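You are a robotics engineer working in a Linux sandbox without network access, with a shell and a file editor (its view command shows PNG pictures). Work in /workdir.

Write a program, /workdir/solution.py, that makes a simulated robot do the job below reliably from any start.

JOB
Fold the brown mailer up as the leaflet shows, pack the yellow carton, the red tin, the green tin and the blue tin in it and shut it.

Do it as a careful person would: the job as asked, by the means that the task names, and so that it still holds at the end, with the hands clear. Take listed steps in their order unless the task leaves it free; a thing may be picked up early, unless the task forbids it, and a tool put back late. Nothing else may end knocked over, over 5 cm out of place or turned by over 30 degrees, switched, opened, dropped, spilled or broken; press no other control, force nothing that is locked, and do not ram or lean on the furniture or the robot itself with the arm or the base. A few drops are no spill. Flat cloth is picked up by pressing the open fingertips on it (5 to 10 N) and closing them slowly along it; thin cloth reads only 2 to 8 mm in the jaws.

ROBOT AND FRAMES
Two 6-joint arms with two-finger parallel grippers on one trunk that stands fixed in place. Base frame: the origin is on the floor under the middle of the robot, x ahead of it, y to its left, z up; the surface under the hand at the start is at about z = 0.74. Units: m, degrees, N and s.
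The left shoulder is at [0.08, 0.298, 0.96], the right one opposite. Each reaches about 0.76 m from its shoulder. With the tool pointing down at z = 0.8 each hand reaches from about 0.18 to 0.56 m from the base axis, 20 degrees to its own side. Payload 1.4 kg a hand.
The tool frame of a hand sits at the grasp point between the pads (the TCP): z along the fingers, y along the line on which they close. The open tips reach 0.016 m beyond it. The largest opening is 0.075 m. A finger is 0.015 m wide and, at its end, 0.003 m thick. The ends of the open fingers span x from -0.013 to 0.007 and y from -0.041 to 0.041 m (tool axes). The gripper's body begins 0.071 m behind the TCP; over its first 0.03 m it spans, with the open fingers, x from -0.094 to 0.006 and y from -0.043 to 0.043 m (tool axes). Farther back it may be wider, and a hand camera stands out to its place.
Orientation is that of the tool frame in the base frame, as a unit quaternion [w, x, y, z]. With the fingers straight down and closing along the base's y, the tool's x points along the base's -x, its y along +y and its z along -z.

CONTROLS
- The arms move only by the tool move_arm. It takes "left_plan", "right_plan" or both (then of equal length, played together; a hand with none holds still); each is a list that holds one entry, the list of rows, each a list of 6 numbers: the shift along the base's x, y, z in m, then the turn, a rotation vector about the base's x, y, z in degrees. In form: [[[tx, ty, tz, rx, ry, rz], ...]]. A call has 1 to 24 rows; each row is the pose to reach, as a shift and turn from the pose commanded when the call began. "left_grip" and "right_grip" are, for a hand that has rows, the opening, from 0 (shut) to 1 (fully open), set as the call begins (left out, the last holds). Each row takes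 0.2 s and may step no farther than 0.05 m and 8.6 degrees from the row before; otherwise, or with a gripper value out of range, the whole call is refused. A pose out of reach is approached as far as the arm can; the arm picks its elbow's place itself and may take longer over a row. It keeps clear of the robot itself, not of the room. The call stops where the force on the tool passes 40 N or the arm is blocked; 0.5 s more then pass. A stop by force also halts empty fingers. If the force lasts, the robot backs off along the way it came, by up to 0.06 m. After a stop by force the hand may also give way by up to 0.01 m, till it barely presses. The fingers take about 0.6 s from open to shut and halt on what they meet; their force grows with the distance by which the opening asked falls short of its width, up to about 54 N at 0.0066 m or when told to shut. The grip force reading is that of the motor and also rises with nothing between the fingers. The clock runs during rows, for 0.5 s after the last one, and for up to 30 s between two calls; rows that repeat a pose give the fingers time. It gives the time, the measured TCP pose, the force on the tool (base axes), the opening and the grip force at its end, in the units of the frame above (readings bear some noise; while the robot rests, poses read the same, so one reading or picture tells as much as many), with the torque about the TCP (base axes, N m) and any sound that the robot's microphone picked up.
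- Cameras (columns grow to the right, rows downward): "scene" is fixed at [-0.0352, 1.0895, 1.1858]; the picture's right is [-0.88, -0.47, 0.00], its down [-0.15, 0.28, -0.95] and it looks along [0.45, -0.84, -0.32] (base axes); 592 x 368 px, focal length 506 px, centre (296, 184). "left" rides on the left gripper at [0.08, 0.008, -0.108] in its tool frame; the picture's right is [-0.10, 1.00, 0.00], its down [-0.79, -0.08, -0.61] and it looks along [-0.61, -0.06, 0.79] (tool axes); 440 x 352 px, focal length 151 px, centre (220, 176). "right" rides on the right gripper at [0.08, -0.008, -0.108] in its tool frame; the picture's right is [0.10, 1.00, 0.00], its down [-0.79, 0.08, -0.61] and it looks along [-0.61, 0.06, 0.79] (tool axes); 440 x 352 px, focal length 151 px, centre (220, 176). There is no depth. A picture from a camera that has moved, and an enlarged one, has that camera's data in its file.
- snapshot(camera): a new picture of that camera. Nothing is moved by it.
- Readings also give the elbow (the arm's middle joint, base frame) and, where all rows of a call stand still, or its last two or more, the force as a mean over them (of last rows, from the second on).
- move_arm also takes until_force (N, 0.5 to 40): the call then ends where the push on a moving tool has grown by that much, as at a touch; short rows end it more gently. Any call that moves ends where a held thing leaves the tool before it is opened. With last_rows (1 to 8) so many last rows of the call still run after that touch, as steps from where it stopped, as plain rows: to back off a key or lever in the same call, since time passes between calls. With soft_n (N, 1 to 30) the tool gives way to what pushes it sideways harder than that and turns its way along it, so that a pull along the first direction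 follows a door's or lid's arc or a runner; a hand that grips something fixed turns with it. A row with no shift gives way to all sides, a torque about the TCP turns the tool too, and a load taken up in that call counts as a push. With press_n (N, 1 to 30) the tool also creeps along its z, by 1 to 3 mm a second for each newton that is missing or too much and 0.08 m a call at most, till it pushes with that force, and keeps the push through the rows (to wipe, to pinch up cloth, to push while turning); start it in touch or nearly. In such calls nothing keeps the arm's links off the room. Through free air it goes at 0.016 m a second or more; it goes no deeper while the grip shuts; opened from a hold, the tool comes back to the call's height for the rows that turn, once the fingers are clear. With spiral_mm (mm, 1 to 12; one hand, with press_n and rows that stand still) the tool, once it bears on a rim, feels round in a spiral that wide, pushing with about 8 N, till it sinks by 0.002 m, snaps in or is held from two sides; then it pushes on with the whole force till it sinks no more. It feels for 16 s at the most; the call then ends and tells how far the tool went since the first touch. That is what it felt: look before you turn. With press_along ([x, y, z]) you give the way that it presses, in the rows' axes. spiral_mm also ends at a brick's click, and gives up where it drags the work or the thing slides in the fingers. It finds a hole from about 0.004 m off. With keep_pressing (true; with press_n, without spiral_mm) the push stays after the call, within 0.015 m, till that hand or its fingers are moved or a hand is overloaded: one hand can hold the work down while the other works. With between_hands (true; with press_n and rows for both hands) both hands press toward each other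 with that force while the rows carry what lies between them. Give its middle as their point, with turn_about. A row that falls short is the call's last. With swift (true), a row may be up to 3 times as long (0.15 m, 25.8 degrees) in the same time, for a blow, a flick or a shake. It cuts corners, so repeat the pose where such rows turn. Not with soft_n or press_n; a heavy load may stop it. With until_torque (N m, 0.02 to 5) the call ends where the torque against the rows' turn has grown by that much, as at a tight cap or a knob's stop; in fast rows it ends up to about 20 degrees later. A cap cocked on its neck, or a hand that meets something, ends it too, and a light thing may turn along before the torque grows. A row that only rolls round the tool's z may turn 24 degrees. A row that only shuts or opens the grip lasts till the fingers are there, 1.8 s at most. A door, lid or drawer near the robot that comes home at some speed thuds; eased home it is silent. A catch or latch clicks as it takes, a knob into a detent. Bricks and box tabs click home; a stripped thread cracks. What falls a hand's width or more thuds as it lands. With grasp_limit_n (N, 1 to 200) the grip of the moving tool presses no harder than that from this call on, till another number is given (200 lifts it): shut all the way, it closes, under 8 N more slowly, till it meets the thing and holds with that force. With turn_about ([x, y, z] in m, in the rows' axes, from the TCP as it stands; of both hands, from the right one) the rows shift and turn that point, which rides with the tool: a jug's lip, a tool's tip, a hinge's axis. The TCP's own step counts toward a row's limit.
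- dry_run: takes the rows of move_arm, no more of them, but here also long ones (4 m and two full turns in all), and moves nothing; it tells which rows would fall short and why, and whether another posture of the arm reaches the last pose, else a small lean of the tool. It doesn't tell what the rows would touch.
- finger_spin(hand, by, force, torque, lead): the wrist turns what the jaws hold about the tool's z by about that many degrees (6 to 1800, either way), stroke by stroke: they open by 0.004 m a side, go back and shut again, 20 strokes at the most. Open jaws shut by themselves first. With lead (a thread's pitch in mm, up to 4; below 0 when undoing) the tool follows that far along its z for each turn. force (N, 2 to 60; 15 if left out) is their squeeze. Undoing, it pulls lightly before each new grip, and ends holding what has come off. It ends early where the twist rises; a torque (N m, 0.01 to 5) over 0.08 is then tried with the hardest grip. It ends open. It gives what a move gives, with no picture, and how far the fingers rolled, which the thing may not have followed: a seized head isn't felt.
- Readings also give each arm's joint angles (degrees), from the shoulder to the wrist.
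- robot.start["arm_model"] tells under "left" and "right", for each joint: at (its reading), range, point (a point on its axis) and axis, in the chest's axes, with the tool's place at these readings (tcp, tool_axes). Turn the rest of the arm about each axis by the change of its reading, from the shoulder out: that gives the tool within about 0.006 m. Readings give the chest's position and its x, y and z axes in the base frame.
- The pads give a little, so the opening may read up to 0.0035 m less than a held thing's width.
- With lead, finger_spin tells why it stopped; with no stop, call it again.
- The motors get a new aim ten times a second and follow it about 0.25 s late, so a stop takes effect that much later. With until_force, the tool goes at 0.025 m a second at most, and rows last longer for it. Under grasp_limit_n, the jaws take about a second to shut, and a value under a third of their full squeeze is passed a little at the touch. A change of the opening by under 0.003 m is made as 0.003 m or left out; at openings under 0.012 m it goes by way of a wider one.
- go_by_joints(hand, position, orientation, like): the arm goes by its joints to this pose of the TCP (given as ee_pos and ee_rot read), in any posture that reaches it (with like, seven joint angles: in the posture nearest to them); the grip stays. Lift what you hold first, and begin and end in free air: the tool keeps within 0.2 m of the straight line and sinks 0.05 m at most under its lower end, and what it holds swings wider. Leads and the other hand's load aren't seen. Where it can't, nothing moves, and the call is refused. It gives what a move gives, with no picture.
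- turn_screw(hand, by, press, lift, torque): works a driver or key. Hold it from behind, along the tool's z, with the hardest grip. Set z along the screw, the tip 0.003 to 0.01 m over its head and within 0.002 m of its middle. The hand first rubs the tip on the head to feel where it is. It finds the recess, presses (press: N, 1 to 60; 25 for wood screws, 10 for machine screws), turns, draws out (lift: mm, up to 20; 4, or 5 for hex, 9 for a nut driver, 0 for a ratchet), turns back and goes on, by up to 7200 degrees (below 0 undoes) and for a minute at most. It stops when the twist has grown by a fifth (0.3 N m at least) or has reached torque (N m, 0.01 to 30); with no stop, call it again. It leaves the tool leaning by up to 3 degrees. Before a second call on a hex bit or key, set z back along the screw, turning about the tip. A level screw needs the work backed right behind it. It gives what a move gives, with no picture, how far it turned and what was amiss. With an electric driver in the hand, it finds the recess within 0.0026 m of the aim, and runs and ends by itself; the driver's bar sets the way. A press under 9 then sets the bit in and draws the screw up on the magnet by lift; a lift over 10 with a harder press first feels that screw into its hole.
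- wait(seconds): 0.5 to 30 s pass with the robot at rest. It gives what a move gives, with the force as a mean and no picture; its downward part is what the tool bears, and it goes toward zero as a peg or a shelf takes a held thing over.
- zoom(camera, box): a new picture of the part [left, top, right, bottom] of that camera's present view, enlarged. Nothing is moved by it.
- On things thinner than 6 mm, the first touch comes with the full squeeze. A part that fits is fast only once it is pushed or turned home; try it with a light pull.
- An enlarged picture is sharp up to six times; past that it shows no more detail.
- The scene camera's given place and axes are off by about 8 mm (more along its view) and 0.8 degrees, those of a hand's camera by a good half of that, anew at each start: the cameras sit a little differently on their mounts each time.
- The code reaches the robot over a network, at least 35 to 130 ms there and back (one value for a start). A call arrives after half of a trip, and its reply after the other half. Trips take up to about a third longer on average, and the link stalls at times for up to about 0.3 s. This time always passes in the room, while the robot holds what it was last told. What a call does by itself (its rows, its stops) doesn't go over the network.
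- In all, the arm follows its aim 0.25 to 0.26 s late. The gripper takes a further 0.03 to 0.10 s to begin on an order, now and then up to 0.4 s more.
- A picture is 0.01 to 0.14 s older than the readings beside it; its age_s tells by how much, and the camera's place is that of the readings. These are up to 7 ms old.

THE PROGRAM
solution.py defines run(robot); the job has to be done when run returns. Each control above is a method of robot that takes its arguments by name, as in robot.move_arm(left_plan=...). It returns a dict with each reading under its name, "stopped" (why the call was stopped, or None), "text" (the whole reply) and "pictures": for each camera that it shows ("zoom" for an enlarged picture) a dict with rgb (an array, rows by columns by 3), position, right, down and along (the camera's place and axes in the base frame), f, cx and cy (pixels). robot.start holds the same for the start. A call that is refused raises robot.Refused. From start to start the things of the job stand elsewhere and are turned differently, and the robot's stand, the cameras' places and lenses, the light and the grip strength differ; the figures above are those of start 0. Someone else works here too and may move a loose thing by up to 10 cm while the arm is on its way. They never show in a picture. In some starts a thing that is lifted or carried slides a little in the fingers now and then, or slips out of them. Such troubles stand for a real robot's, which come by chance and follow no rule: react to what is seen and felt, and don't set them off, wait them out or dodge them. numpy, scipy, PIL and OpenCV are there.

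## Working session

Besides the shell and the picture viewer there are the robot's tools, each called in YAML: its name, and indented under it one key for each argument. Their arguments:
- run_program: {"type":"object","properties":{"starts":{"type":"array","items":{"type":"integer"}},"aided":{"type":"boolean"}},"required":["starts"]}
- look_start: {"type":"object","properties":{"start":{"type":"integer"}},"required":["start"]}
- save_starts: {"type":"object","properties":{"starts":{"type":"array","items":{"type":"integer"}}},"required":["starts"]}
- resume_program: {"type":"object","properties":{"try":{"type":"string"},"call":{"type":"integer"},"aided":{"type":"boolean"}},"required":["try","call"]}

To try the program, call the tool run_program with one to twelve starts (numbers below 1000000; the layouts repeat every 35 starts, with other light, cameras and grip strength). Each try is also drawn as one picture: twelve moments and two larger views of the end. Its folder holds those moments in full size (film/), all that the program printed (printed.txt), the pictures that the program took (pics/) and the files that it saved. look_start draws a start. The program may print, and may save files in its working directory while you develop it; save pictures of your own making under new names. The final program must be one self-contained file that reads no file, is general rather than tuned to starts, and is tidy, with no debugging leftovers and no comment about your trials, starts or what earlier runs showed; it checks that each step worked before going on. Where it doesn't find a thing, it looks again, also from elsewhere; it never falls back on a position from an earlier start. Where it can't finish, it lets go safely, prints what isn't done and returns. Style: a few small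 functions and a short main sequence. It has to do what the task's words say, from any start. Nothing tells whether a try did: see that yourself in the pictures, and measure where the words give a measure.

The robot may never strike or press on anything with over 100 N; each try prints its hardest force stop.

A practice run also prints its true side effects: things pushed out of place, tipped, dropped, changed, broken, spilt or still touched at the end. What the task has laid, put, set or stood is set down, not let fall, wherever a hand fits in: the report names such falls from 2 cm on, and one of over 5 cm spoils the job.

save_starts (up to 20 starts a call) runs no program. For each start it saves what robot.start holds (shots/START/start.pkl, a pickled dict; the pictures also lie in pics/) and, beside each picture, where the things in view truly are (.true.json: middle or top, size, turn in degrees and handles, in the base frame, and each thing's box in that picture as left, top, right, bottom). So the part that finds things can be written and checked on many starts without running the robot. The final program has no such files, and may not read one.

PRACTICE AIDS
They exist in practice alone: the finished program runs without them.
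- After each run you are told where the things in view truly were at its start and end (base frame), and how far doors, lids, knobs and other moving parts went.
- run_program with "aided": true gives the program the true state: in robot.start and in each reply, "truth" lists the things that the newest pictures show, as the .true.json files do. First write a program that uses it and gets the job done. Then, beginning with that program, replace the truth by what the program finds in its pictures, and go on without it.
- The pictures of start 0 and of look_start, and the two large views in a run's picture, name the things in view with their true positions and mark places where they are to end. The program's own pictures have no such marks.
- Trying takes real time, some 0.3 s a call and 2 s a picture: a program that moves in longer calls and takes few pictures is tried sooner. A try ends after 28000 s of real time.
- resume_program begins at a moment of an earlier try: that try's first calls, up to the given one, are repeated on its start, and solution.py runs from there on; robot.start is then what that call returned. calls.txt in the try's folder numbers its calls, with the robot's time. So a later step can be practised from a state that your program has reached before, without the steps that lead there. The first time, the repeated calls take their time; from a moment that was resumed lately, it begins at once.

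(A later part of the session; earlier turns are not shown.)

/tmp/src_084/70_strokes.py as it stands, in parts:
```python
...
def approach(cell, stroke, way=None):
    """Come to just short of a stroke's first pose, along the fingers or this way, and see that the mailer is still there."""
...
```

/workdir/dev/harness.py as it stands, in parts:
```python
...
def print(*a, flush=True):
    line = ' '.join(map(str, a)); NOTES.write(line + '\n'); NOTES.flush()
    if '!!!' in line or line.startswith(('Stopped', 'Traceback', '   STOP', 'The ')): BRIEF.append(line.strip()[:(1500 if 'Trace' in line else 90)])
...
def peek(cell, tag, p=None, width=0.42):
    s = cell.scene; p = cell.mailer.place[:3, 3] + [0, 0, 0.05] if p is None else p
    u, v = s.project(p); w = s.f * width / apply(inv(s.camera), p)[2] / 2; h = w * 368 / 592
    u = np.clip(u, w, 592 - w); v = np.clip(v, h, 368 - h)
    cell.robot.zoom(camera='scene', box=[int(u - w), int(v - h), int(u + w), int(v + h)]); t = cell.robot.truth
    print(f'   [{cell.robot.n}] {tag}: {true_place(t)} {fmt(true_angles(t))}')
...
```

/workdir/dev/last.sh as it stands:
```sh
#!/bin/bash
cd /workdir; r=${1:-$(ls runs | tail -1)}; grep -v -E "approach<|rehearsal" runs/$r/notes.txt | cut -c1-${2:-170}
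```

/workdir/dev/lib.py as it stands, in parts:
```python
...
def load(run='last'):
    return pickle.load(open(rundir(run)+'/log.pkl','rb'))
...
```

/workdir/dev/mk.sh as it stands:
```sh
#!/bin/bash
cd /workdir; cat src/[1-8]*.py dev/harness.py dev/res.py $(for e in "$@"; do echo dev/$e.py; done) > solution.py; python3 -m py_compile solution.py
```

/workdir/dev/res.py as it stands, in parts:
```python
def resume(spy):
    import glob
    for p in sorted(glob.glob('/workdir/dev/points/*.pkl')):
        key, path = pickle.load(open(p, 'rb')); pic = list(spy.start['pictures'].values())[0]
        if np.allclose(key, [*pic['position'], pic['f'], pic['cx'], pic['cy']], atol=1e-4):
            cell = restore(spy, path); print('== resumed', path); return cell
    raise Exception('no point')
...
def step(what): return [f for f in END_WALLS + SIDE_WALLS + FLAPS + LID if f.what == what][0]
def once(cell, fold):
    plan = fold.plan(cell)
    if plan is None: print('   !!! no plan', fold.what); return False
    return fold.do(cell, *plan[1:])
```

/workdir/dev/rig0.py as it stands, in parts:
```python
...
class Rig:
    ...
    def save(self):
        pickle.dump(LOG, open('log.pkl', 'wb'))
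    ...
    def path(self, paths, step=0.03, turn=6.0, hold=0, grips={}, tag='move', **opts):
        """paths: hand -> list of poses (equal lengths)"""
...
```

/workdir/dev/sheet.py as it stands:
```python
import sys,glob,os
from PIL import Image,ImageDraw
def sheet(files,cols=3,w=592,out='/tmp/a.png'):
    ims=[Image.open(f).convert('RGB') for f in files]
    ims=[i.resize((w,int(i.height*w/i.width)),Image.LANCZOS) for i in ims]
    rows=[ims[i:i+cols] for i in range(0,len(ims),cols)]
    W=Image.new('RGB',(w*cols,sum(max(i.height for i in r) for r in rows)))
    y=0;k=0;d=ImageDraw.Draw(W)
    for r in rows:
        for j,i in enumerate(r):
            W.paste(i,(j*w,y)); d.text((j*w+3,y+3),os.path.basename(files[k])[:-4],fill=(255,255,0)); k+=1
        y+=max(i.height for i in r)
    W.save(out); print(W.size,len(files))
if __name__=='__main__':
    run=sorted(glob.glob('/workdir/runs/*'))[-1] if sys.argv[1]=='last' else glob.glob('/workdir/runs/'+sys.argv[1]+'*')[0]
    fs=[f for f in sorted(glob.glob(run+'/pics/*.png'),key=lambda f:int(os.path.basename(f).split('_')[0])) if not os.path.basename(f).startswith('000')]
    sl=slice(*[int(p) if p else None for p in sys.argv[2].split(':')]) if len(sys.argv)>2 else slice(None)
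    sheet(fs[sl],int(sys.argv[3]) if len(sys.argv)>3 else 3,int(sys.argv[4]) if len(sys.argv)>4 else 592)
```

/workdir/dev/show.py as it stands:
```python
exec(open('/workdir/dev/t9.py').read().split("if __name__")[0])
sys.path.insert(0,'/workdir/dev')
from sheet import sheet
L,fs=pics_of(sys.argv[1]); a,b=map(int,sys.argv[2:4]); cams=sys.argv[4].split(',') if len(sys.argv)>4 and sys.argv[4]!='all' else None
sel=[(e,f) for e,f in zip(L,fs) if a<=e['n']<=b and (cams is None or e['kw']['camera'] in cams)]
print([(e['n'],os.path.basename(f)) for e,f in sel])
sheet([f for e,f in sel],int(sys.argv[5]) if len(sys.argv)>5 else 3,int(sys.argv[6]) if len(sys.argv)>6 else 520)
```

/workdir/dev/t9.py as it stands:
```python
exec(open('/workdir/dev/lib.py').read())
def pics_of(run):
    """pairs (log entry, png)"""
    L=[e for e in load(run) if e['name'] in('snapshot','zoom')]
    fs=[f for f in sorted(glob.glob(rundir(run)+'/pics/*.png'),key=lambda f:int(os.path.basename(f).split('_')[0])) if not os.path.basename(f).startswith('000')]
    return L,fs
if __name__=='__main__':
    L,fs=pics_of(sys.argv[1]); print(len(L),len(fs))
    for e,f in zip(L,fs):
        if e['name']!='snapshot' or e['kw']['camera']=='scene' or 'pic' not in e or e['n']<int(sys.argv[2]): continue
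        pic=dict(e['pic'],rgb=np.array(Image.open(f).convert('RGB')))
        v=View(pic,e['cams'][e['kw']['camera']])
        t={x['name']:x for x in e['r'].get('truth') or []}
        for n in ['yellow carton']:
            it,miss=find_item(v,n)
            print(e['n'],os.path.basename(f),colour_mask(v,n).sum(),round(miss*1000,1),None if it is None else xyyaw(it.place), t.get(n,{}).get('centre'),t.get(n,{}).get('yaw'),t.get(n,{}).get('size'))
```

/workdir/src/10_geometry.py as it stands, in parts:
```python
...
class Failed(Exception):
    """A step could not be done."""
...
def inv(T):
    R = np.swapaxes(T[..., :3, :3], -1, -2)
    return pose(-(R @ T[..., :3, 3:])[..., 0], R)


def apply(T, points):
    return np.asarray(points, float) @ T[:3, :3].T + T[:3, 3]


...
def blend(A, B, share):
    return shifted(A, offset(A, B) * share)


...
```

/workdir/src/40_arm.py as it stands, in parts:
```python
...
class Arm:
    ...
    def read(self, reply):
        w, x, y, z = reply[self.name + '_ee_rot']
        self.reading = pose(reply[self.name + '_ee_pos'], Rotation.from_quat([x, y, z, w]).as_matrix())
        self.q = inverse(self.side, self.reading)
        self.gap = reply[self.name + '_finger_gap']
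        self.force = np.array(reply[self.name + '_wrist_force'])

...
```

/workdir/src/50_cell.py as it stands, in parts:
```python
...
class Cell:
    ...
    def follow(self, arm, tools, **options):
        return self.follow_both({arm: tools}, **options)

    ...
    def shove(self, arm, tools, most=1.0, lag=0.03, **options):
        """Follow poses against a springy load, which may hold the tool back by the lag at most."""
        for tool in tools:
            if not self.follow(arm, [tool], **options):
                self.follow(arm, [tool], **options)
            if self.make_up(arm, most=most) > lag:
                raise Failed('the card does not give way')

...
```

```bash
cd /workdir && cat > dev/tr.py <<'E'
import sys; exec(open('/workdir/dev/lib.py').read())
def sh(n): return ''.join(w[0] for w in n.split()[2:]).upper()
run,a,b=sys.argv[1],int(sys.argv[2]),int(sys.argv[3]); keep=sys.argv[4].split(',') if len(sys.argv)>4 else None
t={}; last=0
for e in load(run):
    if a<=e['n']<=b and e['r'].get('truth') and e['name'] in('snapshot','zoom'):
        if e['n']>last+1: t={}
        last=e['n']; t.update({sh(x['name']):x['now'] for x in e['r']['truth'] if 'now' in x})
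        if e['name']=='zoom': print(e['n'],' '.join(f'{k}={v:.0f}' for k,v in sorted(t.items()) if not keep or k in keep))
E
python3 dev/tr.py 085_start14 725 905; python3 dev/show.py 085_start14 749 788 all 3 500
```

```text
730 L=0 LBE=87 LFE=90 LIW=25 LLW=0 LOW=0 LWT=-1 RFE=88 RLW=-2 TF=0
735 BW=76 FW=78 L=0 RBE=92 RFE=88 RIW=14 RLW=-2 ROW=0 RWT=-1 TF=0
751 L=-2 LBE=87 LFE=90 LIW=25 LLW=0 RBE=86 RFE=81 RIW=14 RLW=-2 TF=-0
757 BW=84 FW=91 L=-2 LBE=87 LFE=90 RBE=86 RFE=81 RLW=-2 ROW=0 RWT=-1
788 L=-2 LBE=87 LFE=90 LIW=28 LLW=0 LOW=6 LWT=-1 RFE=81 RLW=-2 TF=-0
793 BW=84 FW=89 L=-2 RBE=86 RFE=81 RIW=14 RLW=-2 ROW=0 RWT=-1 TF=-0
809 L=-2 LBE=87 LFE=90 LIW=28 LLW=0 LWT=-1 RBE=78 RIW=14 RLW=-2 TF=-1
815 BW=85 FW=91 L=-2 LBE=87 LFE=90 RBE=78 RFE=80 RLW=-2 ROW=0 RWT=-1
846 LBE=87 LIW=27 LLW=0 LWT=-1 RBE=78 RFE=80 RIW=14 RLW=-2 RWT=-1 TF=-1
852 BW=84 FW=89 L=-1 RBE=78 RFE=80 RIW=14 RLW=-2 ROW=0 RWT=-1 TF=-1
869 LBE=87 LIW=27 LLW=0 LWT=-1 RBE=76 RFE=78 RIW=14 RLW=-2 ROW=1 RWT=-1
874 BW=85 FW=92 L=-1 LBE=87 LFE=90 RBE=76 RFE=78 RLW=-2 ROW=1 RWT=-1
904 LBE=87 LIW=68 LLW=0 LOW=47 LWT=2 RBE=77 RIW=14 RLW=-2 RWT=-1 TF=-1
[(749, '806_left.png'), (750, '807_right.png'), (751, '808_zoom.png'), (755, '812_left.png'), (756, '813_right.png'), (757, '814_zoom.png'), (786, '844_left.png'), (787, '845_right.png'), (788, '846_zoom.png')]
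(1500, 1200) 9
```

View /tmp/a.png

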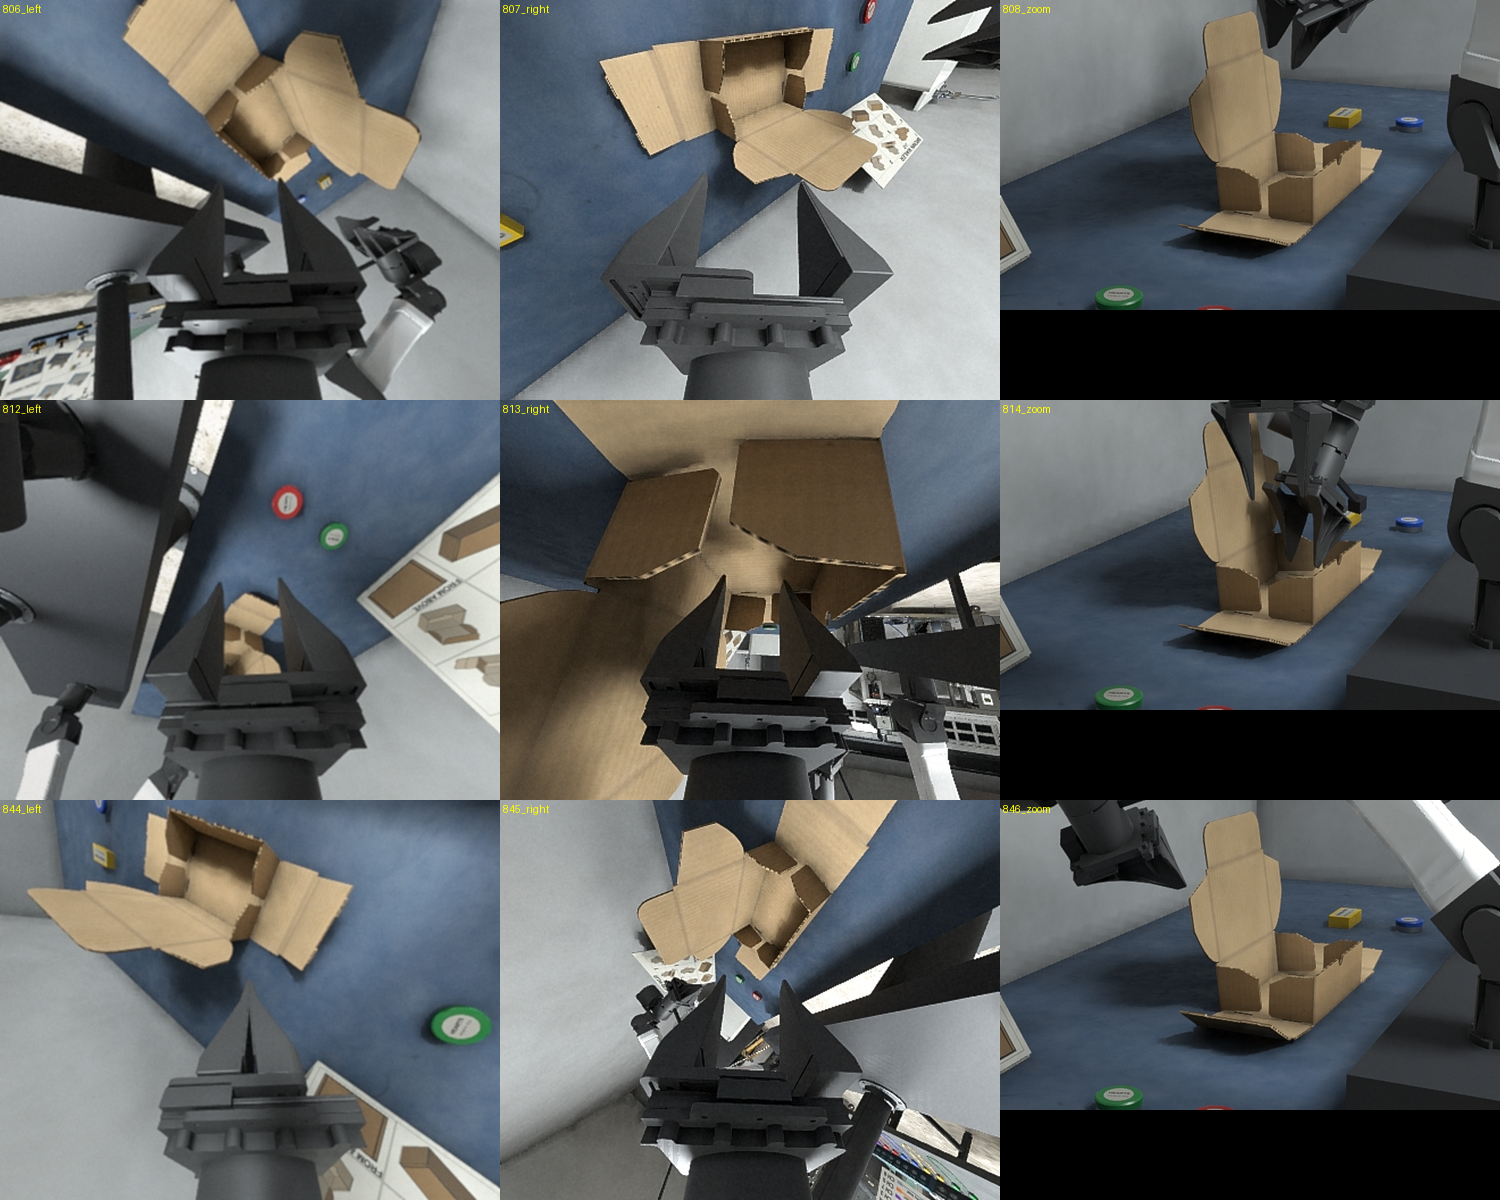

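```bash
cd /workdir && cat dev/point.py dev/e1.py; cut -c1-200 dev/res.py | head -40; cat dev/tips.py; python3 dev/tips.py 085_start14 085_start16 085_start15 | cut -c1-250
```

```text
import pickle,sys,os,glob
for f in glob.glob('/workdir/dev/points/*'): os.remove(f)
for a in sys.argv[1:]:
    run,n=a.split(':'); n=int(n); pic=[e for e in pickle.load(open(f'/workdir/runs/{run}/log.pkl','rb')) if e['n']==n][0]['pic']
    assert os.path.exists(f'/workdir/runs/{run}/state_{n}.pkl')
    pickle.dump(([*pic['position'],pic['f'],pic['cx'],pic['cy']],f'/workdir/runs/{run}/state_{n}.pkl'),open(f'/workdir/dev/points/{run}_{n}.pkl','wb'))
PEEK = ()
def experiment(spy):
    cell = resume(spy)
    once(cell, step('roll over the left side'))
def resume(spy):
    import glob
    for p in sorted(glob.glob('/workdir/dev/points/*.pkl')):
        key, path = pickle.load(open(p, 'rb')); pic = list(spy.start['pictures'].values())[0]
        if np.allclose(key, [*pic['position'], pic['f'], pic['cx'], pic['cy']], atol=1e-4):
            cell = restore(spy, path); print('== resumed', path); return cell
    raise Exception('no point')
def tail(n=3):
    NOTES.flush(); BRIEF.clear()
def step(what): return [f for f in END_WALLS + SIDE_WALLS + FLAPS + LID if f.what == what][0]
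def once(cell, fold):
    plan = fold.plan(cell)
    if plan is None: print('   !!! no plan', fold.what); return False
    return fold.do(cell, *plan[1:])
exec(open('/workdir/dev/t9.py').read().split("if __name__")[0])
rows=[]
for run in sys.argv[1:]:
    L,fs=pics_of(run); row=[]
    sel=[(e,f) for e,f in zip(L,fs) if e['name']=='zoom' and e['kw']['camera']!='scene' and abs(e['kw']['box'][2]-e['kw']['box'][0]-80)<2 and e['n']<48]
    for side in SIDE:
      for e,f in [s for s in sel if s[0]['kw']['camera']==side][-2:]:
        v=View(dict(e['pic'],rgb=np.array(Image.open(f).convert('RGB')))); p=fingertip_in(v,(220,176))
        im=cv2.resize(np.array(Image.open(f).convert('RGB'))[110:250,140:300],None,fx=2,fy=2,interpolation=cv2.INTER_LINEAR)
        if p is not None: cv2.drawMarker(im,(int((p[0]-140)*2),int((p[1]-110)*2)),(255,0,0),0,10)
        cv2.putText(im,f'{run[4:]} {side} {e["n"]}',(3,14),0,0.5,(255,255,0)); row.append(im)
    rows.append(np.hstack(row))
Image.fromarray(np.vstack(rows)).save('/tmp/a.png')
```

```bash
cd /workdir && python3 dev/point.py 085_start14:751 085_start16:1243 && cat > dev/e1.py <<'E'
PEEK, PEEK_FOLLOW = ('shut_lid',), ()
def raise_side(cell, stroke):
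    approach(cell, stroke, Z)
    arm, tools = stroke.arm, stroke.tools
    cell.follow(arm, tools[[0, 0, 1]], pace=0.006); peek(cell, 'entry', arm.tip, 0.25)
    for a, b in zip(tools[1:5], tools[2:6]):
        for s in (0.33, 0.67, 1):
            cell.shove(arm, [blend(a, b, s)], 0.6, rest=1); peek(cell, f'tip {apply(inv(cell.mailer.place), arm.tip) * 1000}', arm.tip, 0.25)
    raise Failed('enough')
def experiment(spy):
    cell = resume(spy)
    if spy.n == 751:
        f = step('raise the left side'); f.play = raise_side; once(cell, f)
    else:
        once(cell, step('shut the lid'))
E
dev/mk.sh pk e1
```

```text
(no output)
```

resume_program:
  try: "085_start14"
  call: 751
  aided: true

```text
start 14: the program ran to its end; ended at 1426 s after 50 calls; force stops 1, the hardest at 40 N; side effects: none; picture: runs/086_start14/film.png
truly, at the start (base frame, m): brown mailer middle [0.372, 0.043, 0.741], turned -92.0 degrees; yellow carton middle [0.529, -0.175, 0.751], turned -54.0 degrees; brown mailer inside top [0.376, 0.043, 0.743], turned -92.0 degrees; red tin middle [0.313, 0.359, 0.75], turned 120.0 degrees; green tin middle [0.526, 0.245, 0.75], turned -123.0 degrees; blue tin middle [0.27, -0.25, 0.75], turned -76.0 degrees; brown mailer right front ear middle [0.272, -0.082, 0.741], turned to -0.0 degrees (shut 90.0, open 0.0); brown mailer right outer wall middle [0.367, -0.093, 0.741], turned to 0.0 degrees (shut 90.0, open 0.0); brown mailer front wall middle [0.276, 0.047, 0.741], turned to 0.0 degrees (shut 90.0, open 0.0); brown mailer right wall top middle [0.365, -0.129, 0.741], turned to 0.0 degrees (shut 90.0, open 0.0); brown mailer right inner wall middle [0.364, -0.164, 0.741], turned to 0.0 degrees (shut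 90.0, open 0.0); brown mailer left front ear middle [0.282, 0.175, 0.741], turned to -0.0 degrees (shut 90.0, open 0.0); brown mailer left outer wall middle [0.378, 0.179, 0.741], turned to 0.0 degrees (shut 90.0, open 0.0); brown mailer left wall top middle [0.379, 0.215, 0.741], turned to 0.0 degrees (shut 90.0, open 0.0); brown mailer right back ear middle [0.462, -0.089, 0.741], turned to 0.0 degrees (shut 90.0, open 0.0); brown mailer left inner wall middle [0.381, 0.25, 0.741], turned to 0.0 degrees (shut 90.0, open 0.0)
truly, at the end (base frame, m): brown mailer middle [0.395, -0.066, 0.741], turned -90.0 degrees; yellow carton middle [0.468, -0.517, 0.751], turned -90.0 degrees; brown mailer inside top [0.399, -0.066, 0.743], turned -90.0 degrees; red tin middle [0.313, 0.359, 0.75], turned 120.0 degrees; green tin middle [0.422, 0.356, 0.75], turned -161.0 degrees; blue tin middle [0.348, -0.517, 0.75], turned -142.0 degrees; brown mailer left lid wing middle [0.476, 0.051, 0.869], turned to 0.1 degrees (shut 90.0, open 0.0); brown mailer left inner wall middle [0.396, 0.136, 0.766], turned to 28.7 degrees (shut 90.0, open 0.0); brown mailer right lid wing middle [0.476, -0.182, 0.869], turned to -1.7 degrees (shut 90.0, open 0.0); brown mailer left back ear middle [0.434, 0.036, 0.776], turned to 87.1 degrees (shut 90.0, open 0.0); brown mailer left wall top middle [0.396, 0.106, 0.748], turned to -1.0 degrees (shut 90.0, open 0.0); brown mailer left outer wall middle [0.396, 0.07, 0.745], turned to 5.7 degrees (shut 90.0, open 0.0); brown mailer left front ear middle [0.36, 0.035, 0.773], turned to 89.6 degrees (shut 90.0, open 0.0); brown mailer right inner wall middle [0.395, -0.272, 0.749], turned to 14.2 degrees (shut 90.0, open 0.0); brown mailer tuck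 flap middle [0.488, -0.066, 0.958], turned to -0.3 degrees (shut 90.0, open 0.0); brown mailer lid middle [0.475, -0.066, 0.868], turned to -1.5 degrees (shut 90.0, open 0.0)
truly, parts that move: brown mailer right front ear turns from 90 (shut) to 0 (open) degrees: -0 at the start, -26.1 to 147.4 on the way, 81.2 at the end; brown mailer right outer wall turns from 90 (shut) to 0 (open) degrees: 0 at the start, -0.2 to 0.4 on the way, 0.1 at the end; brown mailer front wall turns from 90 (shut) to 0 (open) degrees: 0 at the start, 0 to 152 on the way, 88.8 at the end; brown mailer right wall top turns from 90 (shut) to 0 (open) degrees: 0 at the start, -2.3 to 10.3 on the way, -1.1 at the end; brown mailer right inner wall turns from 90 (shut) to 0 (open) degrees: 0 at the start, -0.2 to 45 on the way, 14.2 at the end; brown mailer left front ear turns from 90 (shut) to 0 (open) degrees: -0 at the start, -48.6 to 150.9 on the way, 89.6 at the end; brown mailer left outer wall turns from 90 (shut) to 0 (open) degrees: 0 at the start, -0.3 to 26.1 on the way, 5.7 at the end; brown mailer left wall top turns from 90 (shut) to 0 (open) degrees: 0 at the start, -2.6 to 10.9 on the way, -1 at the end
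!!! withdraw left Failed('enough')
!!! NOT DONE raise the left side 801
end 801 real 638 cpu 8
```

resume_program:
  try: "085_start16"
  call: 1243
  aided: true

```text
start 16: the program ran to its end; ended at 2250 s after 40 calls; force stops 1, the hardest at 40 N; side effects: none; picture: runs/087_start16/film.png
truly, at the start (base frame, m): brown mailer middle [0.273, 0.024, 0.741], turned -109.0 degrees; yellow carton middle [0.391, -0.291, 0.751], turned 123.0 degrees; brown mailer inside top [0.277, 0.023, 0.743], turned -109.0 degrees; red tin middle [0.209, 0.271, 0.75], turned -143.0 degrees; green tin middle [0.327, 0.313, 0.75], turned -129.0 degrees; blue tin middle [0.492, -0.257, 0.75], turned 37.0 degrees; brown mailer left wall top middle [0.33, 0.186, 0.741], turned to 0.0 degrees (shut 90.0, open 0.0); brown mailer left inner wall middle [0.342, 0.22, 0.741], turned to 0.0 degrees (shut 90.0, open 0.0); brown mailer left outer wall middle [0.318, 0.152, 0.741], turned to 0.0 degrees (shut 90.0, open 0.0); brown mailer left back ear middle [0.406, 0.114, 0.741], turned to 0.0 degrees (shut 90.0, open 0.0); brown mailer right back ear middle [0.321, -0.129, 0.741], turned to 0.0 degrees (shut 90.0, open 0.0); brown mailer left front ear middle [0.226, 0.177, 0.741], turned to -0.0 degrees (shut 90.0, open 0.0); brown mailer right outer wall middle [0.228, -0.104, 0.741], turned to 0.0 degrees (shut 90.0, open 0.0); brown mailer right lid wing middle [0.417, -0.149, 0.741], turned to 0.0 degrees (shut 90.0, open 0.0); brown mailer back wall middle [0.365, -0.008, 0.741], turned to -0.0 degrees (shut 90.0, open 0.0); brown mailer right wall top middle [0.216, -0.138, 0.741], turned to 0.0 degrees (shut 90.0, open 0.0)
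truly, at the end (base frame, m): brown mailer middle [0.378, -0.03, 0.741], turned -129.0 degrees; yellow carton middle [0.335, -0.067, 0.754], turned -38.0 degrees; brown mailer inside top [0.381, -0.033, 0.743], turned -129.0 degrees; red tin middle [0.41, -0.024, 0.753], turned -103.0 degrees; green tin middle [0.392, 0.028, 0.753], turned 158.0 degrees; blue tin middle [0.351, -0.015, 0.753], turned -78.0 degrees; brown mailer tuck flap middle [0.324, 0.013, 0.868], turned to 49.2 degrees (shut 90.0, open 0.0); brown mailer left lid wing middle [0.43, 0.04, 0.822], turned to 100.4 degrees (shut 90.0, open 0.0); brown mailer right lid wing middle [0.318, -0.099, 0.821], turned to 93.3 degrees (shut 90.0, open 0.0); brown mailer right wall top middle [0.315, -0.108, 0.807], turned to 89.9 degrees (shut 90.0, open 0.0); brown mailer left wall top middle [0.441, 0.048, 0.806], turned to 91.5 degrees (shut 90.0, open 0.0); brown mailer lid middle [0.386, -0.037, 0.841], turned to 55.2 degrees (shut 90.0, open 0.0); brown mailer left front ear middle [0.414, 0.069, 0.772], turned to 89.6 degrees (shut 90.0, open 0.0); brown mailer right outer wall middle [0.313, -0.111, 0.774], turned to 89.6 degrees (shut 90.0, open 0.0); brown mailer right inner wall middle [0.317, -0.105, 0.775], turned to 89.5 degrees (shut 90.0, open 0.0); brown mailer left outer wall middle [0.443, 0.05, 0.774], turned to 89.6 degrees (shut 90.0, open 0.0)
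truly, parts that move: brown mailer left wall top turns from 90 (shut) to 0 (open) degrees: 0 at the start, -0.4 to 94.6 on the way, 91.5 at the end; brown mailer left inner wall turns from 90 (shut) to 0 (open) degrees: 0 at the start, 0 to 107.3 on the way, 87.8 at the end; brown mailer left outer wall turns from 90 (shut) to 0 (open) degrees: 0 at the start, -0.2 to 91 on the way, 89.6 at the end; brown mailer left back ear turns from 90 (shut) to 0 (open) degrees: 0 at the start, -29.2 to 154 on the way, 89.6 at the end; brown mailer right back ear turns from 90 (shut) to 0 (open) degrees: 0 at the start, -29.2 to 155.8 on the way, 89.6 at the end; brown mailer left front ear turns from 90 (shut) to 0 (open) degrees: -0 at the start, -52.8 to 150.1 on the way, 89.6 at the end; brown mailer right outer wall turns from 90 (shut) to 0 (open) degrees: 0 at the start, -0.3 to 90.4 on the way, 89.6 at the end; brown mailer right lid wing turns from 90 (shut) to 0 (open) degrees: 0 at the start, -23.9 to 156.9 on the way, 93.3 at the end
!!! NOT DONE shut the lid 1283
end 1283 real 1017 cpu 3
```

```bash
cd /workdir && dev/last.sh 086_start14 190 | grep -E "tip|entry" | sed -E 's/: \[[^]]*\]//; s/(RBE|RFE|RI|RW|tuck)=[-0-9]* ?//g'; dev/last.sh 087_start16 190 | grep peek | sed -E 's/(RBE|RFE|RI|LI|RO|LO|LBE|LFE|RT|LT)=[-0-9]* ?//g'; python3 dev/show.py 086_start14 0 2000 zoom 4 400; cp /tmp/a.png /tmp/b.png;  python3 dev/show.py 087_start16 0 2000 zoom 4 400
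```

```text
   [770] entry LI=25 front=91 back=84 LFE=90
   [772] tip [-23.7 222.5  12.3] LI=26 front=91 back=84 LFE=90
   [774] tip [-24.5 219.8  23.7] LI=29 front=91 back=84 LO=3 LFE=90
   [776] tip [-25.7 218.4  34.2] LI=32 LT=2 front=91 back=84 LO=5 LFE=90
   [778] tip [-25.3 211.2  43.6] LI=37 LT=4 front=91 back=84 LO=6 LFE=90
   [780] tip [-24.7 205.4  52.8] LI=40 LT=5 front=91 back=84 LO=10 LFE=90
   [782] tip [-24.5 200.2  64.9] LI=44 front=91 LT=6 back=84 LO=13 LFE=90
   [784] tip [-25.5 188.4  74.9] LI=50 front=91 LT=8 back=84 LO=17 LFE=90 LBE=87
   [786] tip [-26.6 176.4  87.2] LI=52 front=91 LT=9 back=84 LO=24 LFE=90 LBE=87
   [788] tip [-25.1 164.   98.5] LI=58 front=91 LT=11 back=84 LO=26 LFE=90
   [790] tip [-25.4 146.2 106.9] front=91 back=84 LFE=90 LI=29 LO=6
   [792] tip [-25.3 132.1 109.8] front=91 back=84 LFE=90 LI=29 LBE=87
   [794] tip [-24.9 113.6 115.9] front=91 back=84 LFE=90 LBE=87 LO=6 LI=29
   [1255] peek shut_lid: [373. -23. -39. 741.   0.] tuck=61 lid=-6 RW=93 LW=100 back=90 
   [1257] peek shut_lid: [372. -22. -39. 741.   0.] tuck=70 lid=16 RW=93 LW=100 back=91 front=90 
   [1259] peek shut_lid: [371. -21. -39. 741.   0.] tuck=81 lid=22 RW=93 LW=100 back=91 front=90 
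   [1261] peek shut_lid: [371. -21. -39. 741.   0.] tuck=98 lid=24 RW=93 LW=100 back=91 front=90 
   [1263] peek shut_lid: [371. -21. -39. 741.   0.] tuck=105 lid=43 RW=93 LW=100 front=90 back=91 
   [1265] peek shut_lid: [379. -30. -39. 741.   0.] tuck=94 lid=61 front=90 RW=93 LW=100 
   [1267] peek shut_lid: [379. -30. -39. 741.   0.] tuck=91 lid=72 front=90 RW=93 LW=100 
   [1269] peek shut_lid: [379. -30. -39. 741.   0.] tuck=65 lid=75 front=90 RW=93 LW=100 
   [1271] peek shut_lid: [379. -30. -39. 741.   0.] tuck=61 lid=78 front=90 RW=93 LW=100 
   [1273] peek shut_lid: [379. -30. -39. 741.   0.] tuck=61 lid=84 front=90 RW=93 LW=100 
   [1275] peek shut_lid: [379. -30. -39. 741.   0.] tuck=51 front=91 lid=86 RW=93 LW=100 
[]
[]Traceback (most recent call last):
    fh = fp.fileno()
         ^^^^^^^^^
AttributeError: '_idat' object has no attribute 'fileno'

During handling of the above exception, another exception occurred:

Traceback (most recent call last):
  File "/workdir/dev/show.py", line 7, in <module>
    sheet([f for e,f in sel],int(sys.argv[5]) if len(sys.argv)>5 else 3,int(sys.argv[6]) if len(sys.argv)>6 else 520)
    ~~~~~^^^^^^^^^^^^^^^^^^^^^^^^^^^^^^^^^^^^^^^^^^^^^^^^^^^^^^^^^^^^^^^^^^^^^^^^^^^^^^^^^^^^^^^^^^^^^^^^^^^^^^^^^^^^
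  File "/workdir/dev/sheet.py", line 13, in sheet
    W.save(out); print(W.size,len(files))
    ~~~~~~^^^^^
ValueError: cannot write empty image
Traceback (most recent call last):
AttributeError: '_idat' object has no attribute 'fileno'

During handling of the above exception, another exception occurred:

Traceback (most recent call last):
  File "/workdir/dev/show.py", line 7, in <module>
    sheet([f for e,f in sel],int(sys.argv[5]) if len(sys.argv)>5 else 3,int(sys.argv[6]) if len(sys.argv)>6 else 520)
    ~~~~~^^^^^^^^^^^^^^^^^^^^^^^^^^^^^^^^^^^^^^^^^^^^^^^^^^^^^^^^^^^^^^^^^^^^^^^^^^^^^^^^^^^^^^^^^^^^^^^^^^^^^^^^^^^^
  File "/workdir/dev/sheet.py", line 13, in sheet
    W.save(out); print(W.size,len(files))
    ~~~~~~^^^^^
ValueError: cannot write empty image
```

View /tmp/b.png

View /tmp/a.png

```bash
cd /workdir && cat > dev/pics.py <<'E'
import sys,glob,os
from PIL import Image,ImageDraw
run,pat,cols,w=sys.argv[1],sys.argv[2],int(sys.argv[3]),int(sys.argv[4]); sl=eval('slice('+sys.argv[5]+')') if len(sys.argv)>5 else slice(None)
fs=sorted(glob.glob(f'/workdir/runs/{run}/pics/*{pat}.png'),key=lambda f:int(os.path.basename(f).split('_')[0]))[sl]
ims=[Image.open(f).convert('RGB') for f in fs]; ims=[i.resize((w,int(i.height*w/i.width))) for i in ims]; h=max(i.height for i in ims)
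W=Image.new('RGB',(cols*w,h*(-(-len(ims)//cols))))
for k,(i,f) in enumerate(zip(ims,fs)):
    ImageDraw.Draw(i).text((3,3),os.path.basename(f),fill='yellow'); W.paste(i,(k%cols*w,k//cols*h))
W.save(os.environ.get('O','/tmp/a.png')); print(len(ims),W.size)
E
O=/tmp/b.png python3 dev/pics.py 086_start14 zoom 4 380 1,13,1; python3 dev/pics.py 087_start16 zoom 4 380 1,13,1
```

```text
12 (1520, 708)
12 (1520, 708)
```

View /tmp/b.png

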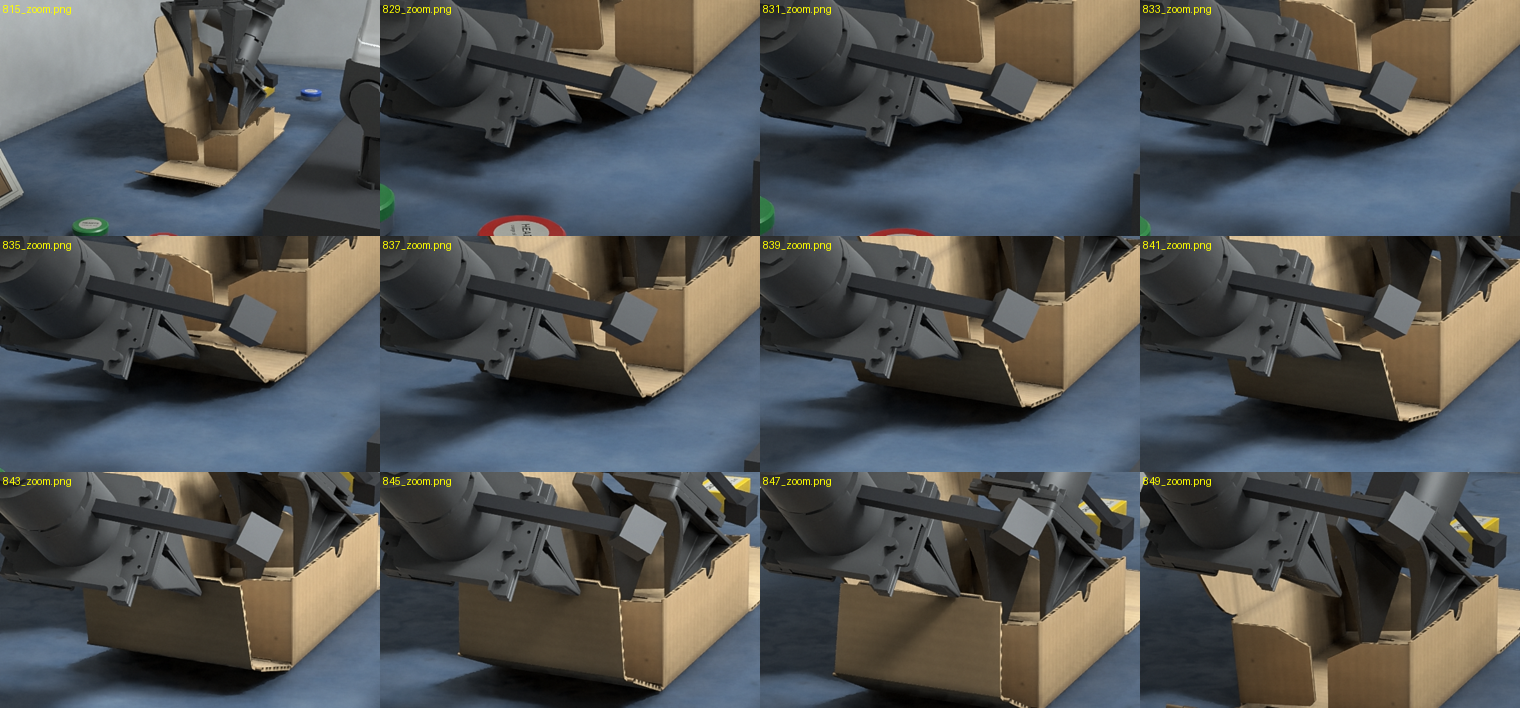

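View /tmp/a.png

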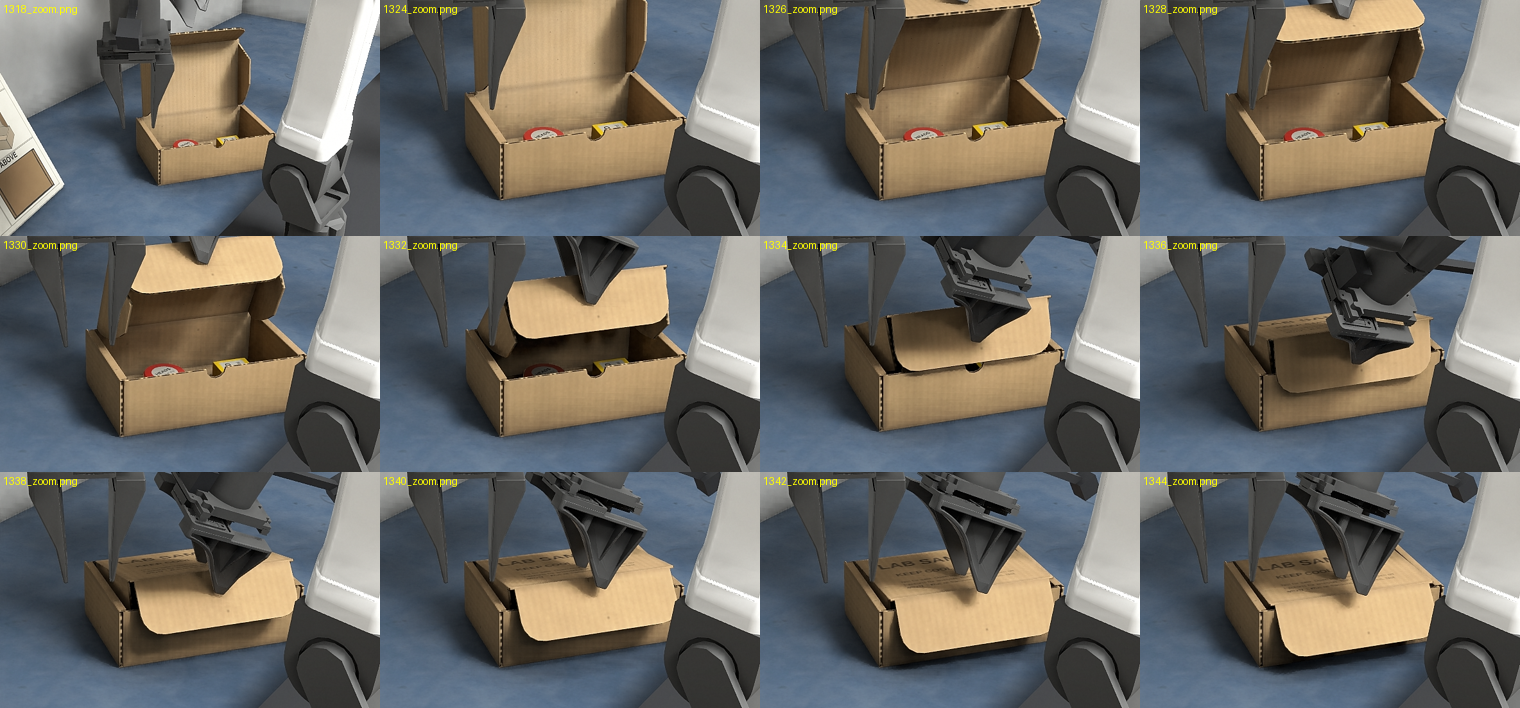

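```bash
cd /workdir && ls pics | head -20; ls dev | tr '\n' ' '; python3 - <<'E'
from PIL import Image
im=Image.open('/workdir/runs/085_start16/pics/1314_left.png'); print(im.size)
E
```

```text
an.py ang.py base.py brush.py colors.py colors2.py crops.py e1.py e10.py e11.py e12.py e13.py e14.py e15.py e16.py e17.py e18.py e2.py e3.py e4.py e5.py e6.py e7.py e8.py e9.py ed.py feas.py flat.py foot.py fr.py fr2.py full.py harness.py harness_old.py last.sh layouts.pkl layouts.py lib.py mk.sh peeky.py pics.py pk.py plan_map.py point.py points res.py rig0.py rolls.py sheet.py show.py smoke.py t.py t10.py t2.py t3.py t4.py t5.py t6.py t7.py t8.py t9.py tips.py tr.py (440, 352)
```

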